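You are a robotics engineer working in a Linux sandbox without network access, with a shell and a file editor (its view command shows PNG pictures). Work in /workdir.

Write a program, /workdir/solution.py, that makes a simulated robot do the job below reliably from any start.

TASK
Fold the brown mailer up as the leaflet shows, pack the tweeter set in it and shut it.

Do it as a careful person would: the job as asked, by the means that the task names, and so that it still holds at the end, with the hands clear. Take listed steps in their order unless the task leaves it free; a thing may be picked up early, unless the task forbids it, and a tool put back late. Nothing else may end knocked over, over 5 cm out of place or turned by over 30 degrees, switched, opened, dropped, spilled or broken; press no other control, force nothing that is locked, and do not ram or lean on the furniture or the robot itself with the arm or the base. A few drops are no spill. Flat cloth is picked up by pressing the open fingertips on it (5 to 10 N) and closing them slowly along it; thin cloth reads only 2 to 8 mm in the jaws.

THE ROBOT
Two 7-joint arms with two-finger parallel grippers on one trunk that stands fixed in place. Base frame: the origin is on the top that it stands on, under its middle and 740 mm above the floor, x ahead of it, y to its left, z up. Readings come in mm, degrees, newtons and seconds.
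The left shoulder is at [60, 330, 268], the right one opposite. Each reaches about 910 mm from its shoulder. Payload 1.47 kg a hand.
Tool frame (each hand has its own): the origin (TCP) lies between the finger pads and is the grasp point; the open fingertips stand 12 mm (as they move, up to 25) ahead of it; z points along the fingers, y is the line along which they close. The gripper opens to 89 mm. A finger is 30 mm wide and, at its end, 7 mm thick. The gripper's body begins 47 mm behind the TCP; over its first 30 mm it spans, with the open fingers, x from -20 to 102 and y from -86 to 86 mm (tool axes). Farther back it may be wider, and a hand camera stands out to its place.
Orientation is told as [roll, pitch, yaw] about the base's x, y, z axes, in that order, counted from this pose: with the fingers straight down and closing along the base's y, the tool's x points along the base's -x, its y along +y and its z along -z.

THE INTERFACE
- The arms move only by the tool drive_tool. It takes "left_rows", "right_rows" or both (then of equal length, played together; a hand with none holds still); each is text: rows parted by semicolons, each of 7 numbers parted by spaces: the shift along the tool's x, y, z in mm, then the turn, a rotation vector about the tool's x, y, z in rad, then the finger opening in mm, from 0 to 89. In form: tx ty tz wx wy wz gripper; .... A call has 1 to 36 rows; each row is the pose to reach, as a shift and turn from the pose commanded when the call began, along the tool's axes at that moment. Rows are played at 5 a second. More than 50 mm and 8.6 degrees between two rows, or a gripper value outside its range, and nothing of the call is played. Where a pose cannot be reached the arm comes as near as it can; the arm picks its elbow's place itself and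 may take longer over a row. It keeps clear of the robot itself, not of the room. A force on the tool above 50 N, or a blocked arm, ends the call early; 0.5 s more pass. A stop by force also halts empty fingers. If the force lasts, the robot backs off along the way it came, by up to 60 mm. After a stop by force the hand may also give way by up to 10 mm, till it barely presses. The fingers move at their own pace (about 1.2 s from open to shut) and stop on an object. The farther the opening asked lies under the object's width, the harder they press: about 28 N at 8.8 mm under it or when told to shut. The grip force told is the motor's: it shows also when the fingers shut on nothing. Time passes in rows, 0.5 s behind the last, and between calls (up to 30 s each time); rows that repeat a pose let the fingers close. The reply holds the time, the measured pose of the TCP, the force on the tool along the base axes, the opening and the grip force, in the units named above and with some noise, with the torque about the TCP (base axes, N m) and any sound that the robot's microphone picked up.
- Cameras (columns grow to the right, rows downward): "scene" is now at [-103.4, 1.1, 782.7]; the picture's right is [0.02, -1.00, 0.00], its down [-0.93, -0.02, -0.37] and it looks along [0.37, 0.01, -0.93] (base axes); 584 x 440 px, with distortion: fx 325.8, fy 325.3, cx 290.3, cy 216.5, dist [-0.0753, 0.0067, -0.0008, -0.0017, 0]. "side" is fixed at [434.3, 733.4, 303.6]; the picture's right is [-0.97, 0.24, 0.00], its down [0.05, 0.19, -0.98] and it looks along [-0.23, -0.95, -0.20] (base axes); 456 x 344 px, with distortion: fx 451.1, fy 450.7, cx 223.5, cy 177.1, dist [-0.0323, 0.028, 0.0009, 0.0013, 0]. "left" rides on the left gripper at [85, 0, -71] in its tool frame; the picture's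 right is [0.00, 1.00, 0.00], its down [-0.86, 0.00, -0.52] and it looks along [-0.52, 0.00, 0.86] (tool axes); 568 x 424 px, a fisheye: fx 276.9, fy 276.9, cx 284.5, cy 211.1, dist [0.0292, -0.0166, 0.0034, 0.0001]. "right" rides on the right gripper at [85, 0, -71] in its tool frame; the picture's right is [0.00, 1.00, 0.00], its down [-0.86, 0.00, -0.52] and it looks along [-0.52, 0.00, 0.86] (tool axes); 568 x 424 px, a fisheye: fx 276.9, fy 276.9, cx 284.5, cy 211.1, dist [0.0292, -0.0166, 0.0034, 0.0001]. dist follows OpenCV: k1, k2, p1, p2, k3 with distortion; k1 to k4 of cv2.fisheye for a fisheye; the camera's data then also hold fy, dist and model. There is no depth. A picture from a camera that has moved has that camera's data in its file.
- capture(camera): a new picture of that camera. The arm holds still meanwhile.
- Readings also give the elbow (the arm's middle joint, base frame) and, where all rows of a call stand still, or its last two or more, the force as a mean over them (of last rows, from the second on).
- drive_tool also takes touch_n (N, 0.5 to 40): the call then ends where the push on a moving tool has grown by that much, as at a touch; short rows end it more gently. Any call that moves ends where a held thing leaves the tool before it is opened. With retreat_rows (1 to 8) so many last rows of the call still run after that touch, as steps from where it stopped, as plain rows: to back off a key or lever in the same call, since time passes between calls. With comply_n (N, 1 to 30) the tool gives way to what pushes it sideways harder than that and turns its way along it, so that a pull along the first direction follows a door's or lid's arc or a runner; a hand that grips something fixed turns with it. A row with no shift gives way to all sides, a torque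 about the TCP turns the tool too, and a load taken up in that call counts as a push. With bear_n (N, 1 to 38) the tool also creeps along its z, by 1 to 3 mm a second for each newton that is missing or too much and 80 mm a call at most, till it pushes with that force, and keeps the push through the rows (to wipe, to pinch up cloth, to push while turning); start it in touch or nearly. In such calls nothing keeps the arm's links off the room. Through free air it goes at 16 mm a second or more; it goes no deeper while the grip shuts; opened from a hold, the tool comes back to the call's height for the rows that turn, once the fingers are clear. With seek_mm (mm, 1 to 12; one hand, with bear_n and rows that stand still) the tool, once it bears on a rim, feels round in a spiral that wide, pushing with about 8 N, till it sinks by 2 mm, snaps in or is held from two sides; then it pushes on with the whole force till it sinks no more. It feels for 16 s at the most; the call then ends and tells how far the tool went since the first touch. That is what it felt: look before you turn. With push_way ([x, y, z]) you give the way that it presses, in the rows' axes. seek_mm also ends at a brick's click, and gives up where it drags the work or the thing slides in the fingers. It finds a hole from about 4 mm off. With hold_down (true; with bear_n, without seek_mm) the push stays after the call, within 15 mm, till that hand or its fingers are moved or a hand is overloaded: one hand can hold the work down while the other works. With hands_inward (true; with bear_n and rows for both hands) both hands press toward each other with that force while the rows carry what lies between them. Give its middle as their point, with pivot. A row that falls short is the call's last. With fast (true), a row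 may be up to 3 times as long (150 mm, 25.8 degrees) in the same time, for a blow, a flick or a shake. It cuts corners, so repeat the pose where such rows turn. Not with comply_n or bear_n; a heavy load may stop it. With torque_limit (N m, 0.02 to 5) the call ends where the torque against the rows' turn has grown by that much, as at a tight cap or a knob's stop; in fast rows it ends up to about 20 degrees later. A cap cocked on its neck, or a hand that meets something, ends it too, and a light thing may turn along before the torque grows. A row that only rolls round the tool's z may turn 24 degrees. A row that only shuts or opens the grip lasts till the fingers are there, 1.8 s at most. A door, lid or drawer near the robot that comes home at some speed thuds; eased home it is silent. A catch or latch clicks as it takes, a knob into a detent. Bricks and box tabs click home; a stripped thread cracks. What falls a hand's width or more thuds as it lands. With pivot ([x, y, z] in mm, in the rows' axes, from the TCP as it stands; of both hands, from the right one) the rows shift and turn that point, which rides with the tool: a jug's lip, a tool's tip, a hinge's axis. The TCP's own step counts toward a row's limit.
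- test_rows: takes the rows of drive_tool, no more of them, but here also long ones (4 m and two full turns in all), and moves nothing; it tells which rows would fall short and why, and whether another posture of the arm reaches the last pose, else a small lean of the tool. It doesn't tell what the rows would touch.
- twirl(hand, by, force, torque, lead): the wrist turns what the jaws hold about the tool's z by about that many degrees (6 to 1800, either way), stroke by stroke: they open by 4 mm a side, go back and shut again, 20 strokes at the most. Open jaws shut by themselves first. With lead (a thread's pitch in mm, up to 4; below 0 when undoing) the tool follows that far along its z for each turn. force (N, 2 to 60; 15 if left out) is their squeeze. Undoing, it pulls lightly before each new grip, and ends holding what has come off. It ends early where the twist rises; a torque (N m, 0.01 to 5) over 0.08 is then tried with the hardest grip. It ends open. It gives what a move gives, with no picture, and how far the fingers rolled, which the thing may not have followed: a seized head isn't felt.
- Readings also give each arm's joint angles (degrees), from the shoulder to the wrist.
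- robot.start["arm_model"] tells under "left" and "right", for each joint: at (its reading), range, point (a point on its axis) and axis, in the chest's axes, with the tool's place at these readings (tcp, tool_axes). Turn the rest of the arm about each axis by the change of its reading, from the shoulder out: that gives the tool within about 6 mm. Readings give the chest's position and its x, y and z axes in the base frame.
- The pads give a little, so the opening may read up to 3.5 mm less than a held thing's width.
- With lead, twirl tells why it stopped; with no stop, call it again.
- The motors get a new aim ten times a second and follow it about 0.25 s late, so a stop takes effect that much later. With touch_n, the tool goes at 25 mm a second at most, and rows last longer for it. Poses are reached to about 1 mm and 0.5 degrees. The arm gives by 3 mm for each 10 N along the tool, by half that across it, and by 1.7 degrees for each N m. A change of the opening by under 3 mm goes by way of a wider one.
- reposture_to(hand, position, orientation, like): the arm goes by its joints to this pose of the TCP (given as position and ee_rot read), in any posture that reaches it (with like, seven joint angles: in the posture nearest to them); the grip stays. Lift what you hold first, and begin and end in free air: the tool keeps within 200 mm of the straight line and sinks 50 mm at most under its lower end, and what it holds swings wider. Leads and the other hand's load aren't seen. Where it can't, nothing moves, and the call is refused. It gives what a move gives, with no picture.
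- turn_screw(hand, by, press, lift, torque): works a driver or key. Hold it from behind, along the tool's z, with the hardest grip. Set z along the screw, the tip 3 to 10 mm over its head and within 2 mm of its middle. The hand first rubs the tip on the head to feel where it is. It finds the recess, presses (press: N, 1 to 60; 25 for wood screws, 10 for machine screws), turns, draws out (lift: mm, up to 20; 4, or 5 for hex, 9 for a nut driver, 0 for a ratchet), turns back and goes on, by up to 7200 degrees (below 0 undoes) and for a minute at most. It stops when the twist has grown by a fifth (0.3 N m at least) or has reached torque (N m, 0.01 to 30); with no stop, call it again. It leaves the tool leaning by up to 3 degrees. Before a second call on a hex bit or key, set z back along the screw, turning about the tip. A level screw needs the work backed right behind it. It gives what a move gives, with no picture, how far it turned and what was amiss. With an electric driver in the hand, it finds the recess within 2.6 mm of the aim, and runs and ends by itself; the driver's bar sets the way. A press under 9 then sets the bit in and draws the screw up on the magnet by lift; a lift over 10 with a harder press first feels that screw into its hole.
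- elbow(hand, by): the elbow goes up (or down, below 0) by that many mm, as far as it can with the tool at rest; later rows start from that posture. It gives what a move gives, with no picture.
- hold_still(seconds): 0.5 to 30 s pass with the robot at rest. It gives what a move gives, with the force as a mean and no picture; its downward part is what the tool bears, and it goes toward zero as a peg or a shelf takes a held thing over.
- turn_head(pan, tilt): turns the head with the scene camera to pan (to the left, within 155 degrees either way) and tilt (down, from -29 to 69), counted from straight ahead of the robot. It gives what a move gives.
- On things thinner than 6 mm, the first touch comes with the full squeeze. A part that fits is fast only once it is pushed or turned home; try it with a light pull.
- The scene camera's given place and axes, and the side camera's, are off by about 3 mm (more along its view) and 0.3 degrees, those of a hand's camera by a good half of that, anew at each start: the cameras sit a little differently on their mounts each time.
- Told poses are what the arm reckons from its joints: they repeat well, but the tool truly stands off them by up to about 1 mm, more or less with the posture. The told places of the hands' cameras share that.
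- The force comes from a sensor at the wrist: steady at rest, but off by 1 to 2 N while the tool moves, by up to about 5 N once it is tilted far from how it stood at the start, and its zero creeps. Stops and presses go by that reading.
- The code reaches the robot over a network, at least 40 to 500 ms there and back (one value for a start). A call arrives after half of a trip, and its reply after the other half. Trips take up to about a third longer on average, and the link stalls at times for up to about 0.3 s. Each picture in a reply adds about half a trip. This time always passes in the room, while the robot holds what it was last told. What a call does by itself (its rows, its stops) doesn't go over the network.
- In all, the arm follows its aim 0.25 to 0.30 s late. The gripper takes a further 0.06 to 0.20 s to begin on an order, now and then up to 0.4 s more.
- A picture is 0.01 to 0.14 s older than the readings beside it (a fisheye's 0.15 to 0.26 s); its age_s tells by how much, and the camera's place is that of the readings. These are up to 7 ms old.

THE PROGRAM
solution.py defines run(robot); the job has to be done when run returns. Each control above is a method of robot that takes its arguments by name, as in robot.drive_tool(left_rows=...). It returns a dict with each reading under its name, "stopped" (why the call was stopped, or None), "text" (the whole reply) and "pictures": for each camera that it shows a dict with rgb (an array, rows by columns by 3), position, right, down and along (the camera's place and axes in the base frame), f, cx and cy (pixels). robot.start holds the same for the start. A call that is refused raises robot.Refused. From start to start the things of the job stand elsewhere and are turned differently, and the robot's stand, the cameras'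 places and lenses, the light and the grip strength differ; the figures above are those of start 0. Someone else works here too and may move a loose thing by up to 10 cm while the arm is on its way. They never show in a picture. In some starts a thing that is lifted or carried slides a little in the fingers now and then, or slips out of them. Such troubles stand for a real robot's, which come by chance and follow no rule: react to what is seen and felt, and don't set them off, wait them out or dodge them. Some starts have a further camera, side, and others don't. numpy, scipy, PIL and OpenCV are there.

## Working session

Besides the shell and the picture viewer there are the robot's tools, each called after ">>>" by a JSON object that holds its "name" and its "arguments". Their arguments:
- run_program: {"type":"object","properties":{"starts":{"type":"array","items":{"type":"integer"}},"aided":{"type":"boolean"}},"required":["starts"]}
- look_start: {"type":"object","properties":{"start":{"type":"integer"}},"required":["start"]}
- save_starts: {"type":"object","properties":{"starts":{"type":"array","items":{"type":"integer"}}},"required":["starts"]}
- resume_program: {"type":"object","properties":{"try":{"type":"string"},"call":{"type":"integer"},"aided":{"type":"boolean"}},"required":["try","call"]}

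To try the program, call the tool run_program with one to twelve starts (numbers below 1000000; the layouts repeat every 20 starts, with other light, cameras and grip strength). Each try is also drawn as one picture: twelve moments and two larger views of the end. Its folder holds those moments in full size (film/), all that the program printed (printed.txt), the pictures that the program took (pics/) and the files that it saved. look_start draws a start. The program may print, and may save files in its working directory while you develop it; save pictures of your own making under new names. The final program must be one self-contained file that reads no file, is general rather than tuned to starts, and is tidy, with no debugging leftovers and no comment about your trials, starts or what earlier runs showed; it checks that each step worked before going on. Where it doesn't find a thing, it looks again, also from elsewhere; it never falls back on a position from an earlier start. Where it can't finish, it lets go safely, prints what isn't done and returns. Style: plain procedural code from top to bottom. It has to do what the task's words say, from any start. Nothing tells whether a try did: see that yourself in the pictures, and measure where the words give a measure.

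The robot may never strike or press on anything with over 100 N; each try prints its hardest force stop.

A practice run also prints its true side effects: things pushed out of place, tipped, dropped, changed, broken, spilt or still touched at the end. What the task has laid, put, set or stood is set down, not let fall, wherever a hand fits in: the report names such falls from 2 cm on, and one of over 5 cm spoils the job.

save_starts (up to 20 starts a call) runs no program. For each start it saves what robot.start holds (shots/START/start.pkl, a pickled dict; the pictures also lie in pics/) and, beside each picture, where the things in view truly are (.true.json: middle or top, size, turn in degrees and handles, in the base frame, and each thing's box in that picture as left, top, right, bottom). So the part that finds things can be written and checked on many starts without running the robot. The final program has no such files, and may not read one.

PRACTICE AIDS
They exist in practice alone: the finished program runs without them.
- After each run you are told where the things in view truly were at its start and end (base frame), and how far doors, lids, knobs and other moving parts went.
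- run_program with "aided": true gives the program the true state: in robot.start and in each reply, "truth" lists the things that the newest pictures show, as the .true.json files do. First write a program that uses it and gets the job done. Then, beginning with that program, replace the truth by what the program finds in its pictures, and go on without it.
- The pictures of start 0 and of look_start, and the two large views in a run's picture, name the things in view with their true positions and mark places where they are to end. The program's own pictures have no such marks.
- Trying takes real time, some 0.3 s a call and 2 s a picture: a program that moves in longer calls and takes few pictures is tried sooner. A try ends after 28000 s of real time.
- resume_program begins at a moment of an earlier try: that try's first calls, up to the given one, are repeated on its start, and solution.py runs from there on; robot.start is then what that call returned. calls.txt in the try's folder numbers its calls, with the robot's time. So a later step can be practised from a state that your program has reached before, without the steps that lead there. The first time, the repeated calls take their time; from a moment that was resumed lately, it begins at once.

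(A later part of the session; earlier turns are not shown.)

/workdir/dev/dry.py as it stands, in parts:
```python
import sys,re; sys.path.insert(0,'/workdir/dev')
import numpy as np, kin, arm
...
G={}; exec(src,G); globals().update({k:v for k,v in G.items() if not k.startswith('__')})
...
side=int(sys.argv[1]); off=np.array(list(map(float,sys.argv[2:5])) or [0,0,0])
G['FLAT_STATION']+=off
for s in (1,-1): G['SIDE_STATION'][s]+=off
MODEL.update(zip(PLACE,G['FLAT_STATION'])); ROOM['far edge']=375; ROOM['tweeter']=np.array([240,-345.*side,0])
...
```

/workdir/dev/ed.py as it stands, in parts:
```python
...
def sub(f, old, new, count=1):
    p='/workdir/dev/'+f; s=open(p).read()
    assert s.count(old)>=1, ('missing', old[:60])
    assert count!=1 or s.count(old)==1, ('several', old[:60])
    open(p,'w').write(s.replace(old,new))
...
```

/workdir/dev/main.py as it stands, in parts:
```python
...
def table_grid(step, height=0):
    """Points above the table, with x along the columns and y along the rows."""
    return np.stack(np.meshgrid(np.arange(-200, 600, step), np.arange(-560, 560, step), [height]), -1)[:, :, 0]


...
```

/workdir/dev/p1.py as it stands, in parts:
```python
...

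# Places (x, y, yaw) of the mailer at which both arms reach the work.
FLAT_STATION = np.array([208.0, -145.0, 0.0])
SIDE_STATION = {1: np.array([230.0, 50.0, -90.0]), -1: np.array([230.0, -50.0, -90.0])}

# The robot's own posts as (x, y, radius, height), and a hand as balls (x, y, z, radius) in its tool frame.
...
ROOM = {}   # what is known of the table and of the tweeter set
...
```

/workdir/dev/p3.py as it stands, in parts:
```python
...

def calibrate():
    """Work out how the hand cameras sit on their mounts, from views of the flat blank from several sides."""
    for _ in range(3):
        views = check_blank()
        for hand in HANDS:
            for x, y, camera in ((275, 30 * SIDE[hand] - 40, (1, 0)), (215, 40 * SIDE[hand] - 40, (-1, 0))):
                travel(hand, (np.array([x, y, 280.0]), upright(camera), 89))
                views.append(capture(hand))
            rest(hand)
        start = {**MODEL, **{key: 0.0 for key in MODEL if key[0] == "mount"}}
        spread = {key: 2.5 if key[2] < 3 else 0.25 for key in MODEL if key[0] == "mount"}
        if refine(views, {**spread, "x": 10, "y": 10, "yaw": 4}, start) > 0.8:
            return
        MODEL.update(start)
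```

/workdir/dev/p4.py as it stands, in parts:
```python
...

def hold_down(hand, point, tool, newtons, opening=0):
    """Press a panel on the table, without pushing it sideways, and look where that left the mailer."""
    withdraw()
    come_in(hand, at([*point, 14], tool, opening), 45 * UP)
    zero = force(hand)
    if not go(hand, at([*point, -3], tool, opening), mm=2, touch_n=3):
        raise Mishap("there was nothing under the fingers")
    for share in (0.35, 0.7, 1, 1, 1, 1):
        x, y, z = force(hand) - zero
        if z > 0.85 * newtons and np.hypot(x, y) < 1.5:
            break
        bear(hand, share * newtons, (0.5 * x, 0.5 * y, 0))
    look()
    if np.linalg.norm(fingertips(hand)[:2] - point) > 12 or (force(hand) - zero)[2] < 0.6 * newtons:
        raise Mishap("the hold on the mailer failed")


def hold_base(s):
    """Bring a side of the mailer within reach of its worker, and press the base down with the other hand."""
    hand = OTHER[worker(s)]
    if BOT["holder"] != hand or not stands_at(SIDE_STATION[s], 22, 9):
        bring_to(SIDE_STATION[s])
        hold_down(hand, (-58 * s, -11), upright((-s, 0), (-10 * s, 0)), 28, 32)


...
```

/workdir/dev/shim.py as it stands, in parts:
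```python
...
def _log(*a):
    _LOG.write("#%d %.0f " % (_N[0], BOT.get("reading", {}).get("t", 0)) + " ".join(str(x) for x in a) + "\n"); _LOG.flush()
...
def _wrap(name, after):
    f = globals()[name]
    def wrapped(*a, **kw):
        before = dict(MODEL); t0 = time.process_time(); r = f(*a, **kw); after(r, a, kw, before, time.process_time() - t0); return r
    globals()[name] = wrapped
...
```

```bash
cd /workdir; cat dev/ops.py | head -400; ls runs | tail -20
```

```text
from lib import *
from lib import print
import geo
def gap(): return geo.dist(geo.cloud(*measured('left'),S['grip']['left']),*measured('right'),S['grip']['right'])
def side(p,R,n,g=0):
    """pose with the bottom edge of the fingers' side that looks along n (mailer frame) at p"""
    return at(p,R,g,np.array([15*np.sign(R[:,0]@V([*n[:2],0])),0,0]))
def travel(h,p,R,g=0,z=245):
    """up, across and down"""
    p0,Ra=S['cmd'][h]; top=z+tip(0)
    if p0[2]<top: go(h,np.r_[p0[:2],top])
    fly(h,np.r_[p[:2],max(top,p[2])],R,g)
    if p[2]<top: go(h,p,R,g)
def hold(h,p,R,n,g=0):
    travel(h,*at([*p,18],R,g)); sync(h); f0=force(h)
    go(h,*at([*p,-3],R,g),touch_n=3,mm=2)
    way=[float(v) for v in R.T@[0,0,-1]]; p0=S['cmd'][h][0]
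    shift=np.zeros(3)
    for i in range(4):
        d=R.T@shift
        rows='; '.join(['%.2f %.2f %.2f 0 0 0 %g'%(*d,g)]*(8 if i==0 else 4))
        note(S['robot'].drive_tool(**{h+'_rows':rows},bear_n=n,hold_down=True,push_way=way)); p0=p0+shift
        f=force(h)-f0; print('  load',f)
        if np.hypot(*f[:2])<1.2: break
        shift=V([0.6*f[0],0.6*f[1],0])
    S['cmd'][h]=(np.r_[p0[:2],measured(h)[0][2]-0.3*n],R)
def unhold(h,up=110,aside=(0,0)):
    go(h,S['cmd'][h][0]+[0,0,25],mm=10); sync(h)
    go(h,S['cmd'][h][0]+V([*aside,up-25]))
def press_edge(h,n3,P,f0):
    r=go(h,S['cmd'][h][0]+V(n3)*14,touch_n=min(P,3),mm=1)
    for i in range(5):
        f=-(force(h)-f0)@n3
        if f>P*0.85: break
        drive({h:[(S['cmd'][h][0]+V(n3)*min(5,(P-f)/2.8),None,None)]*2})
    rep('  push %.1f'%f,[h])
def edge_fold(h,p,n,L,P,tops,R,Rlate,r=43):
    """lift the flap whose free edge is at p (n: toward the crease, L away) and fold it to top degrees"""
    n3=np.array([*n,0.]); up=np.array([0,0,1.]); p=np.array([*p,0.]); crease=p+[0,0,1.5]+n3*L
    drive({h:[side(p-7*n3+[0,0,100],R,n),side(p-7*n3+[0,0,8],R,n)]}); sync(h); f0=force(h)
    go(h,*side(p-7*n3+[0,0,-3],R,n),touch_n=2,mm=1)
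    low=S['cmd'][h][0]
    press_edge(h,n3,P,f0); p0=S['cmd'][h][0]
    arc=lambda a,slack=0,drop=0:(p0+V(n3*(L*(1-np.cos(np.radians(a)))-slack)+up*(L*np.sin(np.radians(a))-drop)),R,0)
    drive({h:[arc(a) for a in (8,16,24,30)]}); rep('first',[h])
    drive({h:[(low+[0,0,15],R,0),(low,R,0)]}); rep('low',[h])
    press_edge(h,n3,P*0.5,f0); p0=S['cmd'][h][0]
    def late(a):
        t=np.radians(a); u=np.interp(a,[50,100],[0,1]); RR=R@Rot.from_rotvec(u*Rot.from_matrix(R.T@Rlate).as_rotvec()).as_matrix()
        if a<90: return side(crease-n3*(L*np.cos(t)-np.interp(a,[20,60],[P*0.17,0.5]))+up*(L*np.sin(t)-(L-r)),RR,n)
        return side(crease-n3*(r*np.cos(t)-0.5*np.sin(t))+up*(r*np.sin(t)-1.5*np.cos(t)),RR,n)
    drive({h:[late(a) for a in (20,26,33,40,50)]}); rep('early',[h]); back=50
    for top in tops:
        drive({h:[late(a) for a in np.arange(back+10,top,10)]+[late(top)]*2}); rep('top',[h])
        back=top*0.5-15
        drive({h:[late(a) for a in np.arange(top,back,-12)]+[late(back)]}); rep('back',[h])
    drive({h:[(late(back)[0]+V(-n3*10+up*10),None,None),(late(back)[0]+V(-n3*10+up*90),None,None)]}); sync(h); rep('off',[h])
def fold_front():
    true_frame()
    hold('left',[42,40],ltool([1,0],(0,25)),30); rep('hold'); true_frame()
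    edge_fold('right',[42,-109.7],(0,1),53.2,18,[150,158,162,163],ltool([0,-1],(10,0)),ltool([0,-1],(15,-10)))
    unhold('left')
def raise_flap():
    true_frame()
    go('left',*at([0,285,130],ltool([0,1],(12,0))))
    hold('right',[10,150],ltool([1,0],(0,-22)),30); rep('hold'); true_frame()
    edge_fold('left',[10,265],(0,-1),45.8,18,[120],ltool([0,1],(12,0)),ltool([0,1],(15,5)),36)
    unhold('right')
def raise_back():
    true_frame()
    hold('right',[78,-15],ltool([0,-1],(35,-5)),25); rep('hold'); true_frame()
    def pose(a,el,g,r=162.7,d=20):
        t=np.radians(a); R=S['M'][1]@rot('x',el-90)@axes([0,0,-1],[-1,0,0])
        c=np.array([0,56.5+r*np.cos(t),1.5+r*np.sin(t)]); u=np.array([0,np.cos(np.radians(el)),np.sin(np.radians(el))])
        return at(c+u*d,R,0)[:2]+(g,)
    fly('left',*pose(0,75,44,d=110)); go('left',*pose(0,70,44,d=60)); sync('left')
    drive({'left':[pose(0,68,44)]},mm=10); drive({'left':[pose(0,68,0)]}); rep('pinched',['left']); print(S['last']['left_grip_width'])
    el=lambda a: np.interp(a,[0,105,150],[70,80,105])
    for A in (np.arange(5,31,5),np.arange(36,61,6),np.arange(66,91,6),np.arange(95,106,5)):
        drive({'left':[pose(a,el(a),0,r=np.interp(a,[90,114],[162.7,161])) for a in A]}); rep('arc %g'%A[-1],['left'])
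    print(gap())
    unhold('right',120,(90,-60)); rep('holder off',['left'])
    for A in (np.arange(110,131,4),np.arange(134,151,4)):
        drive({'left':[pose(a,el(a),0,r=161) for a in A]}); rep('arc %g'%A[-1],['left'])
    lower_back()
def lid_pose(a,el,g,r=162.7,d=20):
    t=np.radians(a); R=S['M'][1]@rot('x',el-90)@axes([0,0,-1],[-1,0,0])
    c=np.array([0,56.5+r*np.cos(t),1.5+r*np.sin(t)]); u=np.array([0,np.cos(np.radians(el)),np.sin(np.radians(el))])
    return at(c+u*d,R,0)[:2]+(g,)
def lower_back():
    pose=lid_pose
    drive({'left':[pose(a,np.interp(a,[82,148],[82,105]),0,r=162) for a in np.arange(148,81,-6)]}); rep('back',['left'])
    drive({'left':[pose(82,82,40)]}); drive({'left':[pose(82,82,40,d=90)]}); sync('left'); rep('off')

def station(x,y,yaw): S['M']=(np.array([x,y,0.]),rot('z',yaw))
def carry(h,xm,cam,path,lean=0):
    """pinch the front wall and slide the box along path"""
    true_frame()
    R=S['M'][1]@rot('x',5)@axes([-np.tan(np.radians(lean)),0,-1],[cam,0,0]); R0_=S['M'][1].T@R
    c=np.array([xm,-59,28.])
    fly(h,*at(c+[0,-8,130],R,40)); go(h,*at(c+[0,-4,40],R,0)[:2],40); sync(h)
    go(h,*at(c,R,0)[:2],40); go(h,g=0); rep('FW pinched %.1f'%S['last'][h+'_grip_width'],[h])
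    way=[]
    for st in path:
        station(*st); way.append(at(c+[0,0,0.5],S['M'][1]@R0_))
    drive({h:way},mm=15,deg=4); rep('carried',[h])
    go(h,g=40); go(h,S['cmd'][h][0]+V([0,-8,130])); sync(h); rep('off')

def ear_pose(s,w,phi,z=13,back=0):
    r=np.interp(phi,[30,90],[46,36]) if w>0 else 35
    t=np.radians(phi); d=np.array([s*np.cos(t),-w*np.sin(t),0]); n=np.array([-s*np.sin(t),-w*np.cos(t),0])
    if w>0: R=ltool([-s*np.interp(phi,[30,90],[0,0.35]),-1],(s*np.interp(phi,[30,60,160],[36,31,33]),np.interp(phi,[30,70,130],[8,0,-10])))
    else: R=ltool([0,-1],(s*np.interp(phi,[60,150],[0,10]),np.interp(phi,[0,90],[8,3])))
    Q=S['M'][1].T@R
    return at(np.array([95*s,58.5*w,z])+d*r-n*(1.5+back+(4*np.interp(phi,[30,90],[1,0]) if w<0 else 0)+15*abs(n@Q[:,0])+7*abs(n@Q[:,1])),R)
def ear(h,s,w,top=150,a0=-18):
    p,R,g=ear_pose(s,w,a0,back=10)
    (travel(h,p+V([25*s,25,120]),R) if w>0 else fly(h,p+V([0,0,60]),R)); go(h,p+V([10*s if w>0 else 0,0,30])); sync(h); go(h,p,R)
    drive({h:[ear_pose(s,w,a) for a in [a0,0,15,30,45,60,75,90,105,120,135,top]]}); rep('ear %d'%top,[h])
    wait(8); rep('dwell',[h])
    drive({h:[ear_pose(s,w,a) for a in (135,120,105,90,75)]}); rep('ear back',[h])
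    if w>0: go(h,*at([140*s,0,75],ltool([0,-1],(15*s,0))))
    else: go(h,S['cmd'][h][0]+V([5*s,0,60]))
    sync(h); rep('off',[h])
def base_hold(h,s,n=25):
    true_frame(); hold(h,[-58*s,-11],ltool([-s,0],(-10*s,0)),n,32); rep('hold'); true_frame()
def park(h,to,lean,flip=0):
    T=S['truth']['tweeter set']; c=np.array([*T['centre'][:2],12.]); az=(T['yaw']+90)%180-90+flip
    R=rot('z',az)@vert(0,(lean,0)); fly(h,*tipat(c+[0,0,150],R,89)); go(h,*tipat(c+[0,0,45],R,89)); sync(h); go(h,*tipat(c,R,57)[:2],89); go(h,g=45); print('grip',S['last'][h+'_grip_width'])
    go(h,tipat(c+[0,0,40],R,57)[0]); R=vert(0,(lean,0)); fly(h,tipat([*to,52],R,57)[0],R,45); go(h,tipat([*to,20],R,57)[0]);  go(h,tipat([*to,8],R,57)[0],touch_n=2,mm=3); go(h,g=89); go(h,tipat([*to,200],R,57)[0]); sync(h)

def chain_lift(h,s):
    """lift the side chain by its end and lay the inner wall over"""
    n=(-s,0); n3=np.array([-s,0,0.]); up=np.array([0,0,1.]); R=ltool([-s,0],(0,8)); p=np.array([208.5*s,0,0])
    fly(h,*side(p-8*n3+[0,0,70],R,n)); go(h,*side(p-8*n3+[0,0,8],R,n)); sync(h); f0=force(h)
    go(h,*side(p-8*n3+[0,0,-3],R,n),touch_n=2,mm=1)
    low=S['cmd'][h][0]
    def lift(A,a0,P):
        p0=S['cmd'][h][0]; more=0
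        for a in A:
            t,t0=np.radians(a),np.radians(a0); L=110-more-np.interp(a-a0,[0,14],[0,1.8])
            go(h,p0+V(n3*(110*np.cos(t0)-L*np.cos(t))+up*(L*np.sin(t)-110*np.sin(t0))),mm=4)
            f=(force(h)-f0)@(up*np.sin(t)-n3*np.cos(t)); more+=np.clip((P-f)/4,-1,1); rep('lift %d P=%.1f'%(a,f),[h])
    press_edge(h,n3,11,f0); lift((5,11,17,24),0,10)
    drive({h:[(low+[0,0,30],R,0),(low+[0,0,0.5],R,0)]}); rep('low',[h])
    press_edge(h,n3,3.5,f0); lift((12,20,32,48,66),6,2.5)
    def lead(x,z,turn=1,g=0,lean=0):
        R=ltool([-s*np.cos(turn*np.pi/2),-np.sin(turn*np.pi/2)],(lean*s,8*(1-turn))); Q=S['M'][1].T@R
        return at([s*(x+15*abs(Q[0,0])+(7+g/2)*abs(Q[0,1])),-12*turn,z+g/2*np.sin(np.radians(lean))],R,g)
    for P in ([(128,88,.33),(114,88,.67),(100,86,1)],[(85,84),(72,76)],[(64,66),(62,60)]):
        drive({h:[lead(*q) for q in P]},mm=12); rep('push %s'%(P[-1],),[h])
def straddle(s,xi,xo,z,lean=0):
    g=(xo-xi)/np.cos(np.radians(lean)); R=ltool([0,-1],(lean*s,0))
    return at([s*(xi+xo)/2,-12,z-g/2*np.sin(np.radians(lean))],R,g)
def heard(r):
    x=[l for l in r['text'].split('\n') if l.startswith('heard')]
    if x: print(x)
    return 'click' in ''.join(x)
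def roll(h,s):
    drive({h:[straddle(s,69,69+g,60,g/3) for g in range(5,51,5)]}); rep('open',[h])
    for Q in (((75,112,60,16),(82,106,58,16),(85,103,55,16),(85,103,51,16),(85,103,44,13),(82,103,34,8),(76,104,22,0),(72,106,10,0)),
              ((78,106,13),(84,106,16),(88,106,19),(92,106,22),(96,106,25)),((95,99,26),),((95,99,20),),((95,99,16),)):
        r=drive({h:[straddle(s,*q) for q in Q+Q[-1:]]},mm=3); rep('roll %s g=%.1f gf=%.1f'%(Q[-1],r[h+'_grip_width'],r[h+'_gripper_force']),[h])
        if heard(r) or force(h)[2]>30: break
def let_go(h,g=30,up=90):
    drive({h:[(None,None,g)]}); sync(h)
    go(h,S['cmd'][h][0]+[0,0,up]); rep('off',[h])
def slide_to(h,path):
    true_frame(); p,R=measured(h); pl,Rl=Loc(p),S['M'][1].T@R; way=[]
    for st in path:
        station(*st); way.append((W(pl)+[0,0,0.5],S['M'][1]@Rl,None))
    drive({h:way},mm=15,deg=4); rep('carried',[h])

def right_walls(h,s):
    R=ltool([0,-1],(5*s,5))
    drive({h:[side([60*s,-95,90],R,(0,1)),side([60*s,-90,35],R,(0,1))]}); sync(h)
    for y in (-58,):
        drive({h:[side([60*s,y,35],R,(0,1))]*2},mm=10); rep('FW push %d'%y,[h])
    drive({h:[side([60*s,-80,35],R,(0,1)),side([60*s,-80,100],R,(0,1))]}); rep('FW left',[h])
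    R=ltool([0,-1],(10*s,0))
    drive({h:[side([120*s,-40,215],R,(0,-1)),side([120*s,165,215],R,(0,-1)),side([60*s,165,160],R,(0,-1))]}); sync(h)
    for y in (46,):
        drive({h:[side([60*s,y,160],R,(0,-1))]*2},mm=15); rep('BW push %d'%y,[h])
    drive({h:[side([60*s,120,160],R,(0,-1)),side([120*s,130,215],R,(0,-1))]}); rep('BW left',[h])
    drive({h:[side([160*s,0,215],R,(0,-1))]}); sync(h)

def wait(sec):
    r=note(S['robot'].hold_still(seconds=sec)); return r
def press_back(top=160,held=False):
    true_frame()
    if not held: hold('right',[170,0],ltool([1,0],(10,0)),25,70); rep('hold'); true_frame()
    h='left'; R=ltool([-1,0],(-8,8))
    def lead(y,z): return at([30,y+7,z+1],R)
    def on(a,r,off=1.5):
        t,u=np.radians(a),np.radians(a+5)
        p=np.array([56.5,1.5])+min(r,53)*np.array([np.cos(t),np.sin(t)])+max(r-53,0)*np.array([np.cos(u),np.sin(u)])+off*np.array([np.sin(t),-np.cos(t)])
        return lead(*p)
    fly(h,*lead(165,230)); go(h,*lead(165,128)); sync(h)
    for P in ([(58,148),(75,148),(95,148),(110,145)],[(118,125),(125,100)],[(130,70),(134,52),(138,46)],[(145,44),(152,42)],[(top,41)]*2):
        drive({h:[on(*q) for q in P]},mm=12); rep('spiral %s'%(P[-1],),[h])
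    for i in range(3):
        wait(3); rep('dwell',[h])
    drive({h:[on(*q) for q in [(150,43),(136,48),(125,100),(110,145),(95,148),(80,148)]]},mm=15); rep('back',[h])
    drive({h:[lead(100,160),lead(100,260)]}); sync(h); rep('off',[h])
    unhold('right')

def grip_front(h,x):
    s=np.sign(x); R=ltool([s,0],(8*s,0))
    travel(h,*at([x,-57,75],R,36)); sync(h)
    go(h,*at([x,-57,30],R,0)[:2],36); drive({h:[(None,None,0)]}); rep('FW pinched %.1f'%S['last'][h+'_grip_width'],[h]); bear(h,8)
def bear(h,n):
    p,R=S['cmd'][h]
    note(S['robot'].drive_tool(**{h+'_rows':'; '.join(['0 0 0 0 0 0 %g'%S['grip'][h]]*6)},bear_n=n,hold_down=True,push_way=[float(v) for v in R.T@[0,0,-1]]))
    S['cmd'][h]=(np.r_[p[:2],measured(h)[0][2]-0.3*n],R); rep('bear',[h])
def wing_pose(s,x,yf,g,z=110,lean=55,cam=1,yh=57.5):
    R=ltool([s*cam,0],(s*lean,0)); c,n=np.cos(np.radians(lean)),np.sin(np.radians(lean))
    return at([s*(x+15*c),yh+yf+g/2,z-15*n],R,g)
def wing_path(s,**kw):
    P=[]
    for w,r in ((-20,38),(0,38),(15,38),(30,38),(45,37),(60,35),(75,33),(90,31)):
        t=np.radians(w); P.append(wing_pose(s,87+r*np.cos(t)+1.5*np.sin(t),-r*np.sin(t)+7+1.5*np.cos(t)-np.interp(w,[0,20,60,90],[0,7,5,0]),0,np.interp(w,[30,90],[110,120]),**kw))
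    return P+[wing_pose(s,89,-24,g,120,**kw) for g in range(6,49,6)]+[wing_pose(s,*q,120,**kw) for q in ((78,-20,38),(68,-15,28),(62,-5,10))]
def wing(h,s):
    P=wing_path(s); p,R,g=P[0]
    travel(h,p+V([40*s,10,0]),R,g); sync(h); go(h,p); rep('at wing',[h])
    for Q in (P[1:3],P[3:5],P[5:8],P[8:16],P[16:18],P[18:]*2):
        drive({h:Q},mm=6); rep('wing g=%.0f'%S['last'][h+'_grip_width'],[h])
    wait(5); rep('dwell',[h])
    drive({h:[P[17],P[16],P[15],wing_pose(s,150,-24,48,125)]},mm=10); rep('wing left',[h])
    go(h,S['cmd'][h][0]+[0,0,140]); sync(h)

def tf_pose(s,lam,a,g=0,d=0,x=45):
    l,t=np.radians(lam),np.radians(lam+a); u=np.array([0,-np.sin(t),np.cos(t)])
    c=np.array([s*x,57.5-110*np.sin(l),54.3+110*np.cos(l)])+u*(26+d)
    return at(c,S['M'][1]@axes(-u,[-s,0,0]))[:2]+(g,)
def fold_tuck(h,s,top=105,dwell=6):
    travel(h,*tf_pose(s,0,0,60,45)); sync(h); go(h,*tf_pose(s,0,0,60)); drive({h:[(None,None,0)]}); rep('TF pinched %.1f'%S['last'][h+'_grip_width'],[h])
    for Q in (((-10,10),(-20,20),(-30,32)),((-40,44),(-48,56),(-55,68),(-60,80)),((-60,92),(-60,top))):
        drive({h:[tf_pose(s,*q) for q in Q]},mm=15,deg=6); rep('tuck %s'%(Q[-1],),[h])
    wait(dwell); rep('dwell',[h])
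    drive({h:[tf_pose(s,*q) for q in ((-52,92),(-44,80),(-34,68),(-25,60))]},mm=15,deg=6); rep('back',[h])
    drive({h:[(None,None,44)]}); go(h,*tf_pose(s,-25,60,44,60)); sync(h); rep('off',[h])
def pack(h,yc=-6):
    T=S['truth']['tweeter set']; c=np.array([*T['centre'][:2],17.]); az=(T['yaw']+90)%180-90
    R=rot('z',az)@vert(0); travel(h,*tipat(c+[0,0,45],R,89)); sync(h); f0=force(h); go(h,*tipat(c,R,57)[:2],89); go(h,g=0); print('grip',S['last'][h+'_grip_width'])
    go(h,tipat(c+[0,0,110],R,57)[0]); wait(1); print('weight',force(h)-f0); true_frame()
    R=ltool([-1,0]); fly(h,at([-190,-50,125],R,57)[0],R,0)
    drive({h:[at([0,yc-35,115],R,57)[:2]+(0,),at([0,yc,85],R,57)[:2]+(0,),at([0,yc,30],R,57)[:2]+(0,)]},mm=25); rep('over',[h])
    go(h,at([0,yc,15],R,57)[0],touch_n=4,mm=2); rep('down',[h]); drive({h:[(None,None,66)]*2}); go(h,at([0,yc,90],R,57)[0]); go(h,at([0,-40,250],R,57)[0]); sync(h); rep('packed',[h])
    snap('scene'); print(S['truth']['tweeter set'])

def corner(p,n,R):
    """pose with the shut fingertips' foremost corner against the plane through p with normal n"""
    m=R.T@V(n); return at(p,R,0,np.array([-15*np.clip(m[0]*8,-1,1),-7*np.clip(m[1]*8,-1,1),0]))
def chain(lam,a,r,yh=55.5):
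    l,t=np.radians(lam),np.radians(lam+a)
    n=np.array([0,np.cos(t),np.sin(t)])
    return np.array([0,yh-110*np.sin(l)-r*np.sin(t),54.3+110*np.cos(l)+r*np.cos(t)])+1.5*n,n
def on_flap(s,lam,a,up=0,yh=62.):
    R=ltool([0,-1],(s*10,np.interp(lam+a,[100,130,185],[0,-8,-16]))); dx=[s*5,0,0]
    if lam+a<90: return side(chain(lam,a,46,yh)[0]+[0,22,up]+dx,R,(0,1))
    return side(chain(lam,a,np.interp(lam,[0,45,72],[24,32,25]),yh)[0]+[0,0,up]+dx,R,(0,1))
def on_lid(s,lam,r,up=0,yh=60.):
    l=np.radians(lam); n=np.array([0,np.cos(l),np.sin(l)])
    return side(np.array([s*5,yh-r*np.sin(l),54.3+r*np.cos(l)])+(1.5+up)*n,ltool([0,1],(s*10,np.interp(lam,[10,50,85],[20,14,0]))),(0,-1))
def shut(A,B,s,skip=False):
    if not skip:
        travel(B,*on_flap(-s,-28,60,20)); sync(B); rep('over',[B])
        for Q in (((-28,60),(-32,75),(-36,90),(-38,102)),((-28,102),(-18,102),(-8,102)),((2,102),(8,102))):
            drive({B:[on_flap(-s,*q) for q in Q]},mm=8); rep('lower %s'%(Q[-1],),[B])
    travel(A,*on_lid(s,8,78,25)); sync(A); go(A,*on_lid(s,8,78))
    ra=lambda l:np.interp(l,[8,20,48,72],[78,70,38,40]); lead=lambda l:np.interp(l,[20,50],[0,3])
    for Q in (((14,102),(20,103)),((28,104),(36,106)),((44,109),(52,114)),((58,117),(64,118)),((68,118),(72,118))):
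        r=drive({B:[on_flap(-s,*q,yh=np.interp(q[0],[10,50],[62,60])) for q in Q],A:[on_lid(s,q[0]+lead(q[0]),ra(q[0])) for q in Q]},mm=4,touch_n=14); rep('tuck %s'%(Q[-1],))
        if r['stopped']: return
    drive({A:[on_lid(s,82,40)]},mm=3); rep('in')
    go(B,S['cmd'][B][0]+V([0,-15,10]),mm=8); go(B,S['cmd'][B][0]+V([-150*s,0,100])); rep('B off')
    for l in (88,94,100):
        go(A,*on_lid(s,l,40),mm=2); rep('home',[A]); heard(S['last'])
    wait(10); rep('dwell',[A])
    go(A,S['cmd'][A][0]+[0,0,30],mm=3); rep('off',[A]); go(A,S['cmd'][A][0]+[0,0,100]); wait(15); rep('later',[A])
043_start7
044_start7
045_start7
046_start7
047_start7
048_start7
049_start7
050_start7
051_start7
052_start0
052_start15
052_start19
052_start3
053_start3
054_start0
055_start3
056_start3
057_start3
058_start3
059_start7
```

```bash
cd /workdir; python3 - <<'E'
import sys; sys.path.insert(0,'/workdir/dev')
from ed import *
sub('p1.py','''# Places (x, y, yaw) of the mailer at which both arms reach the work.
FLAT_STATION = np.array([208.0, -145.0, 0.0])
SIDE_STATION = {1: np.array([230.0, 50.0, -90.0]), -1: np.array([230.0, -50.0, -90.0])}
''','''FLAT_STATION = np.array([208.0, -145.0, 0.0])  # a place (x, y, yaw) where both arms reach the flat blank
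''')
sub('p4.py','''def hold_down(hand''','''def side_station(s):
    """The place for work on a side: lid away from the robot, and as far out as the table and what is on it allow."""
    return np.array([ROOM["work x"], 50.0 * s, -90.0])


def hold_down(hand''')
s=open('/workdir/dev/p4.py').read().replace('SIDE_STATION[s]','side_station(s)'); open('/workdir/dev/p4.py','w').write(s)
sub('p3.py','''def calibrate():''','''def work_distance():
    x, y, _ = np.moveaxis(table_grid(10), -1, 0)
    ahead = x[ROOM["taken"] & (x > 300) & (np.abs(y) < 200)].min(initial=999)
    return np.clip(min(ROOM["far edge"] - 60, ahead - 150), 230, 270)


def calibrate():''')
sub('p9.py','''    calibrate()
''','''    calibrate()
    ROOM["work x"] = work_distance()
''')
s=open('/workdir/dev/dry.py').read().replace("for s in (1,-1): G['SIDE_STATION'][s]+=off","ROOM['work x']=230+off[0]").replace("G['FLAT_STATION']+=off","");open('/workdir/dev/dry.py','w').write(s)
s=open('/workdir/dev/shim.py').read().replace('_S = []\n','_wrap("work_distance", lambda r, *x: _log("work x", r, "far edge", ROOM["far edge"]))\n_S = []\n');open('/workdir/dev/shim.py','w').write(s)
E
dev/mk dev/assist.py; python3 dev/dry.py 1 40 0 0; python3 dev/dry.py -1 40 0 0
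```

```text
folding the front wall | L q6=-14 release<withdraw | L q3=154 fly<travel | R q4=172 touch_table<fold_edge | R gap=38 hand-hand fold_edge<fold_front
raising the tuck flap | R q6=6 release<withdraw | L q3=86 fold_edge<raise_flap | L gap=28 hand-hand fold_edge<raise_flap
raising the back wall | L q3=82 raise_back<fold_up | L gap=42 hand-base swing<raise_back
setting the back wall  | R q4=168 come_in<pinch_front | R q6=-0 release<withdraw | R q3=88 bring_to<press_back | L q3=106 press_back<fold_up
folding a back ear in | L q4=163 come_in<hold_down | L q3=102 bear<hold_down | R q4=170 fold_ear<fold_up | R q6=-27 fold_ear<fold_up | R q7=174 fly<travel | R q3=108 come_in<fold_ear | R el=-506 fly<travel
folding a front ear in | R q7=151 fly<travel
folding a back ear in | L q4=170 fold_ear<fold_up | L q6=-27 fold_ear<fold_up | L q7=174 fly<travel | L q3=108 come_in<fold_ear | R q4=166 release<withdraw | R q3=101 bear<hold_down
folding a front ear in | L q7=151 fly<travel
rolling a side wall | L q4=165 touch_table<lift_side | L q7=165 lift_side<roll_side | L gap=42 hand-fore fly<travel
rolling a side wall | R q4=166 pinch<pinch_front | R q7=165 lift_side<roll_side | R q3=102 release<withdraw | R gap=42 fore-hand fly<travel | L q4=163 come_in<hold_down | L q3=100 bear<hold_down
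folding a wing in | L q4=166 pinch<pinch_front | L q3=101 release<withdraw | R q4=166 fold_wing<fold_up
folding a wing in | L q4=168 fold_wing<fold_up | L q3=78 release<withdraw | R q3=87 come_in<pinch_front
folding the tuck flap | L q4=169 fold_tuck<fold_up | L q6=-9 fold_tuck<fold_up | L q3=85 fold_tuck<fold_up | L gap=13 cam-hand fold_tuck<fold_up | R q3=87 release<withdraw
pack | R q4=176 pack_tweeter
shut | L q4=180 shut_lid | L q7=157 shut_lid | L gap=5 hand-hand shut_lid | R gap=4 hand-hand shut_lid
folding the front wall | L q6=-14 release<withdraw | L q3=154 fly<travel | R q4=172 touch_table<fold_edge | R gap=38 hand-hand fold_edge<fold_front
raising the tuck flap | R q6=6 release<withdraw | L q3=86 fold_edge<raise_flap | L gap=28 hand-hand fold_edge<raise_flap
raising the back wall | L q3=82 raise_back<fold_up | L gap=42 hand-base swing<raise_back
setting the back wall  | R q4=172 bring_to<press_back | L q4=163 release<withdraw | L q3=102 release<withdraw
folding a back ear in | R q4=168 bear<hold_down | R q6=-0 bear<hold_down | L q4=170 fold_ear<fold_up | L q6=-27 fold_ear<fold_up | L q7=174 fly<travel | L q3=108 come_in<fold_ear
folding a front ear in | L q7=151 fly<travel
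folding a back ear in | R q4=170 fold_ear<fold_up | R q6=-27 fold_ear<fold_up | R q7=174 fly<travel | R q3=108 come_in<fold_ear | R el=-506 fly<travel | L q4=163 come_in<hold_down | L q3=100 bear<hold_down
folding a front ear in | R q7=151 fly<travel
rolling a side wall | R q4=165 touch_table<lift_side | R q7=165 lift_side<roll_side | R gap=42 fore-hand fly<travel
rolling a side wall | L q4=165 touch_table<lift_side | L q7=165 lift_side<roll_side | L q3=101 release<withdraw | L gap=42 hand-fore fly<travel | R q4=166 release<withdraw | R q3=101 bear<hold_down
folding a wing in | R q4=166 pinch<pinch_front | R q3=102 release<withdraw | L q4=166 fold_wing<fold_up
folding a wing in | R q4=168 fold_wing<fold_up | R q3=78 release<withdraw | L q3=87 come_in<pinch_front
folding the tuck flap | R q4=169 fold_tuck<fold_up | R q6=-9 fold_tuck<fold_up | R q3=85 fold_tuck<fold_up | R gap=13 hand-cam fold_tuck<fold_up | L q3=87 release<withdraw
pack | L q4=176 pack_tweeter
shut | R q4=180 shut_lid | R q7=157 shut_lid | R el=-479 shut_lid | R gap=5 hand-hand shut_lid | L gap=4 hand-hand shut_lid
```

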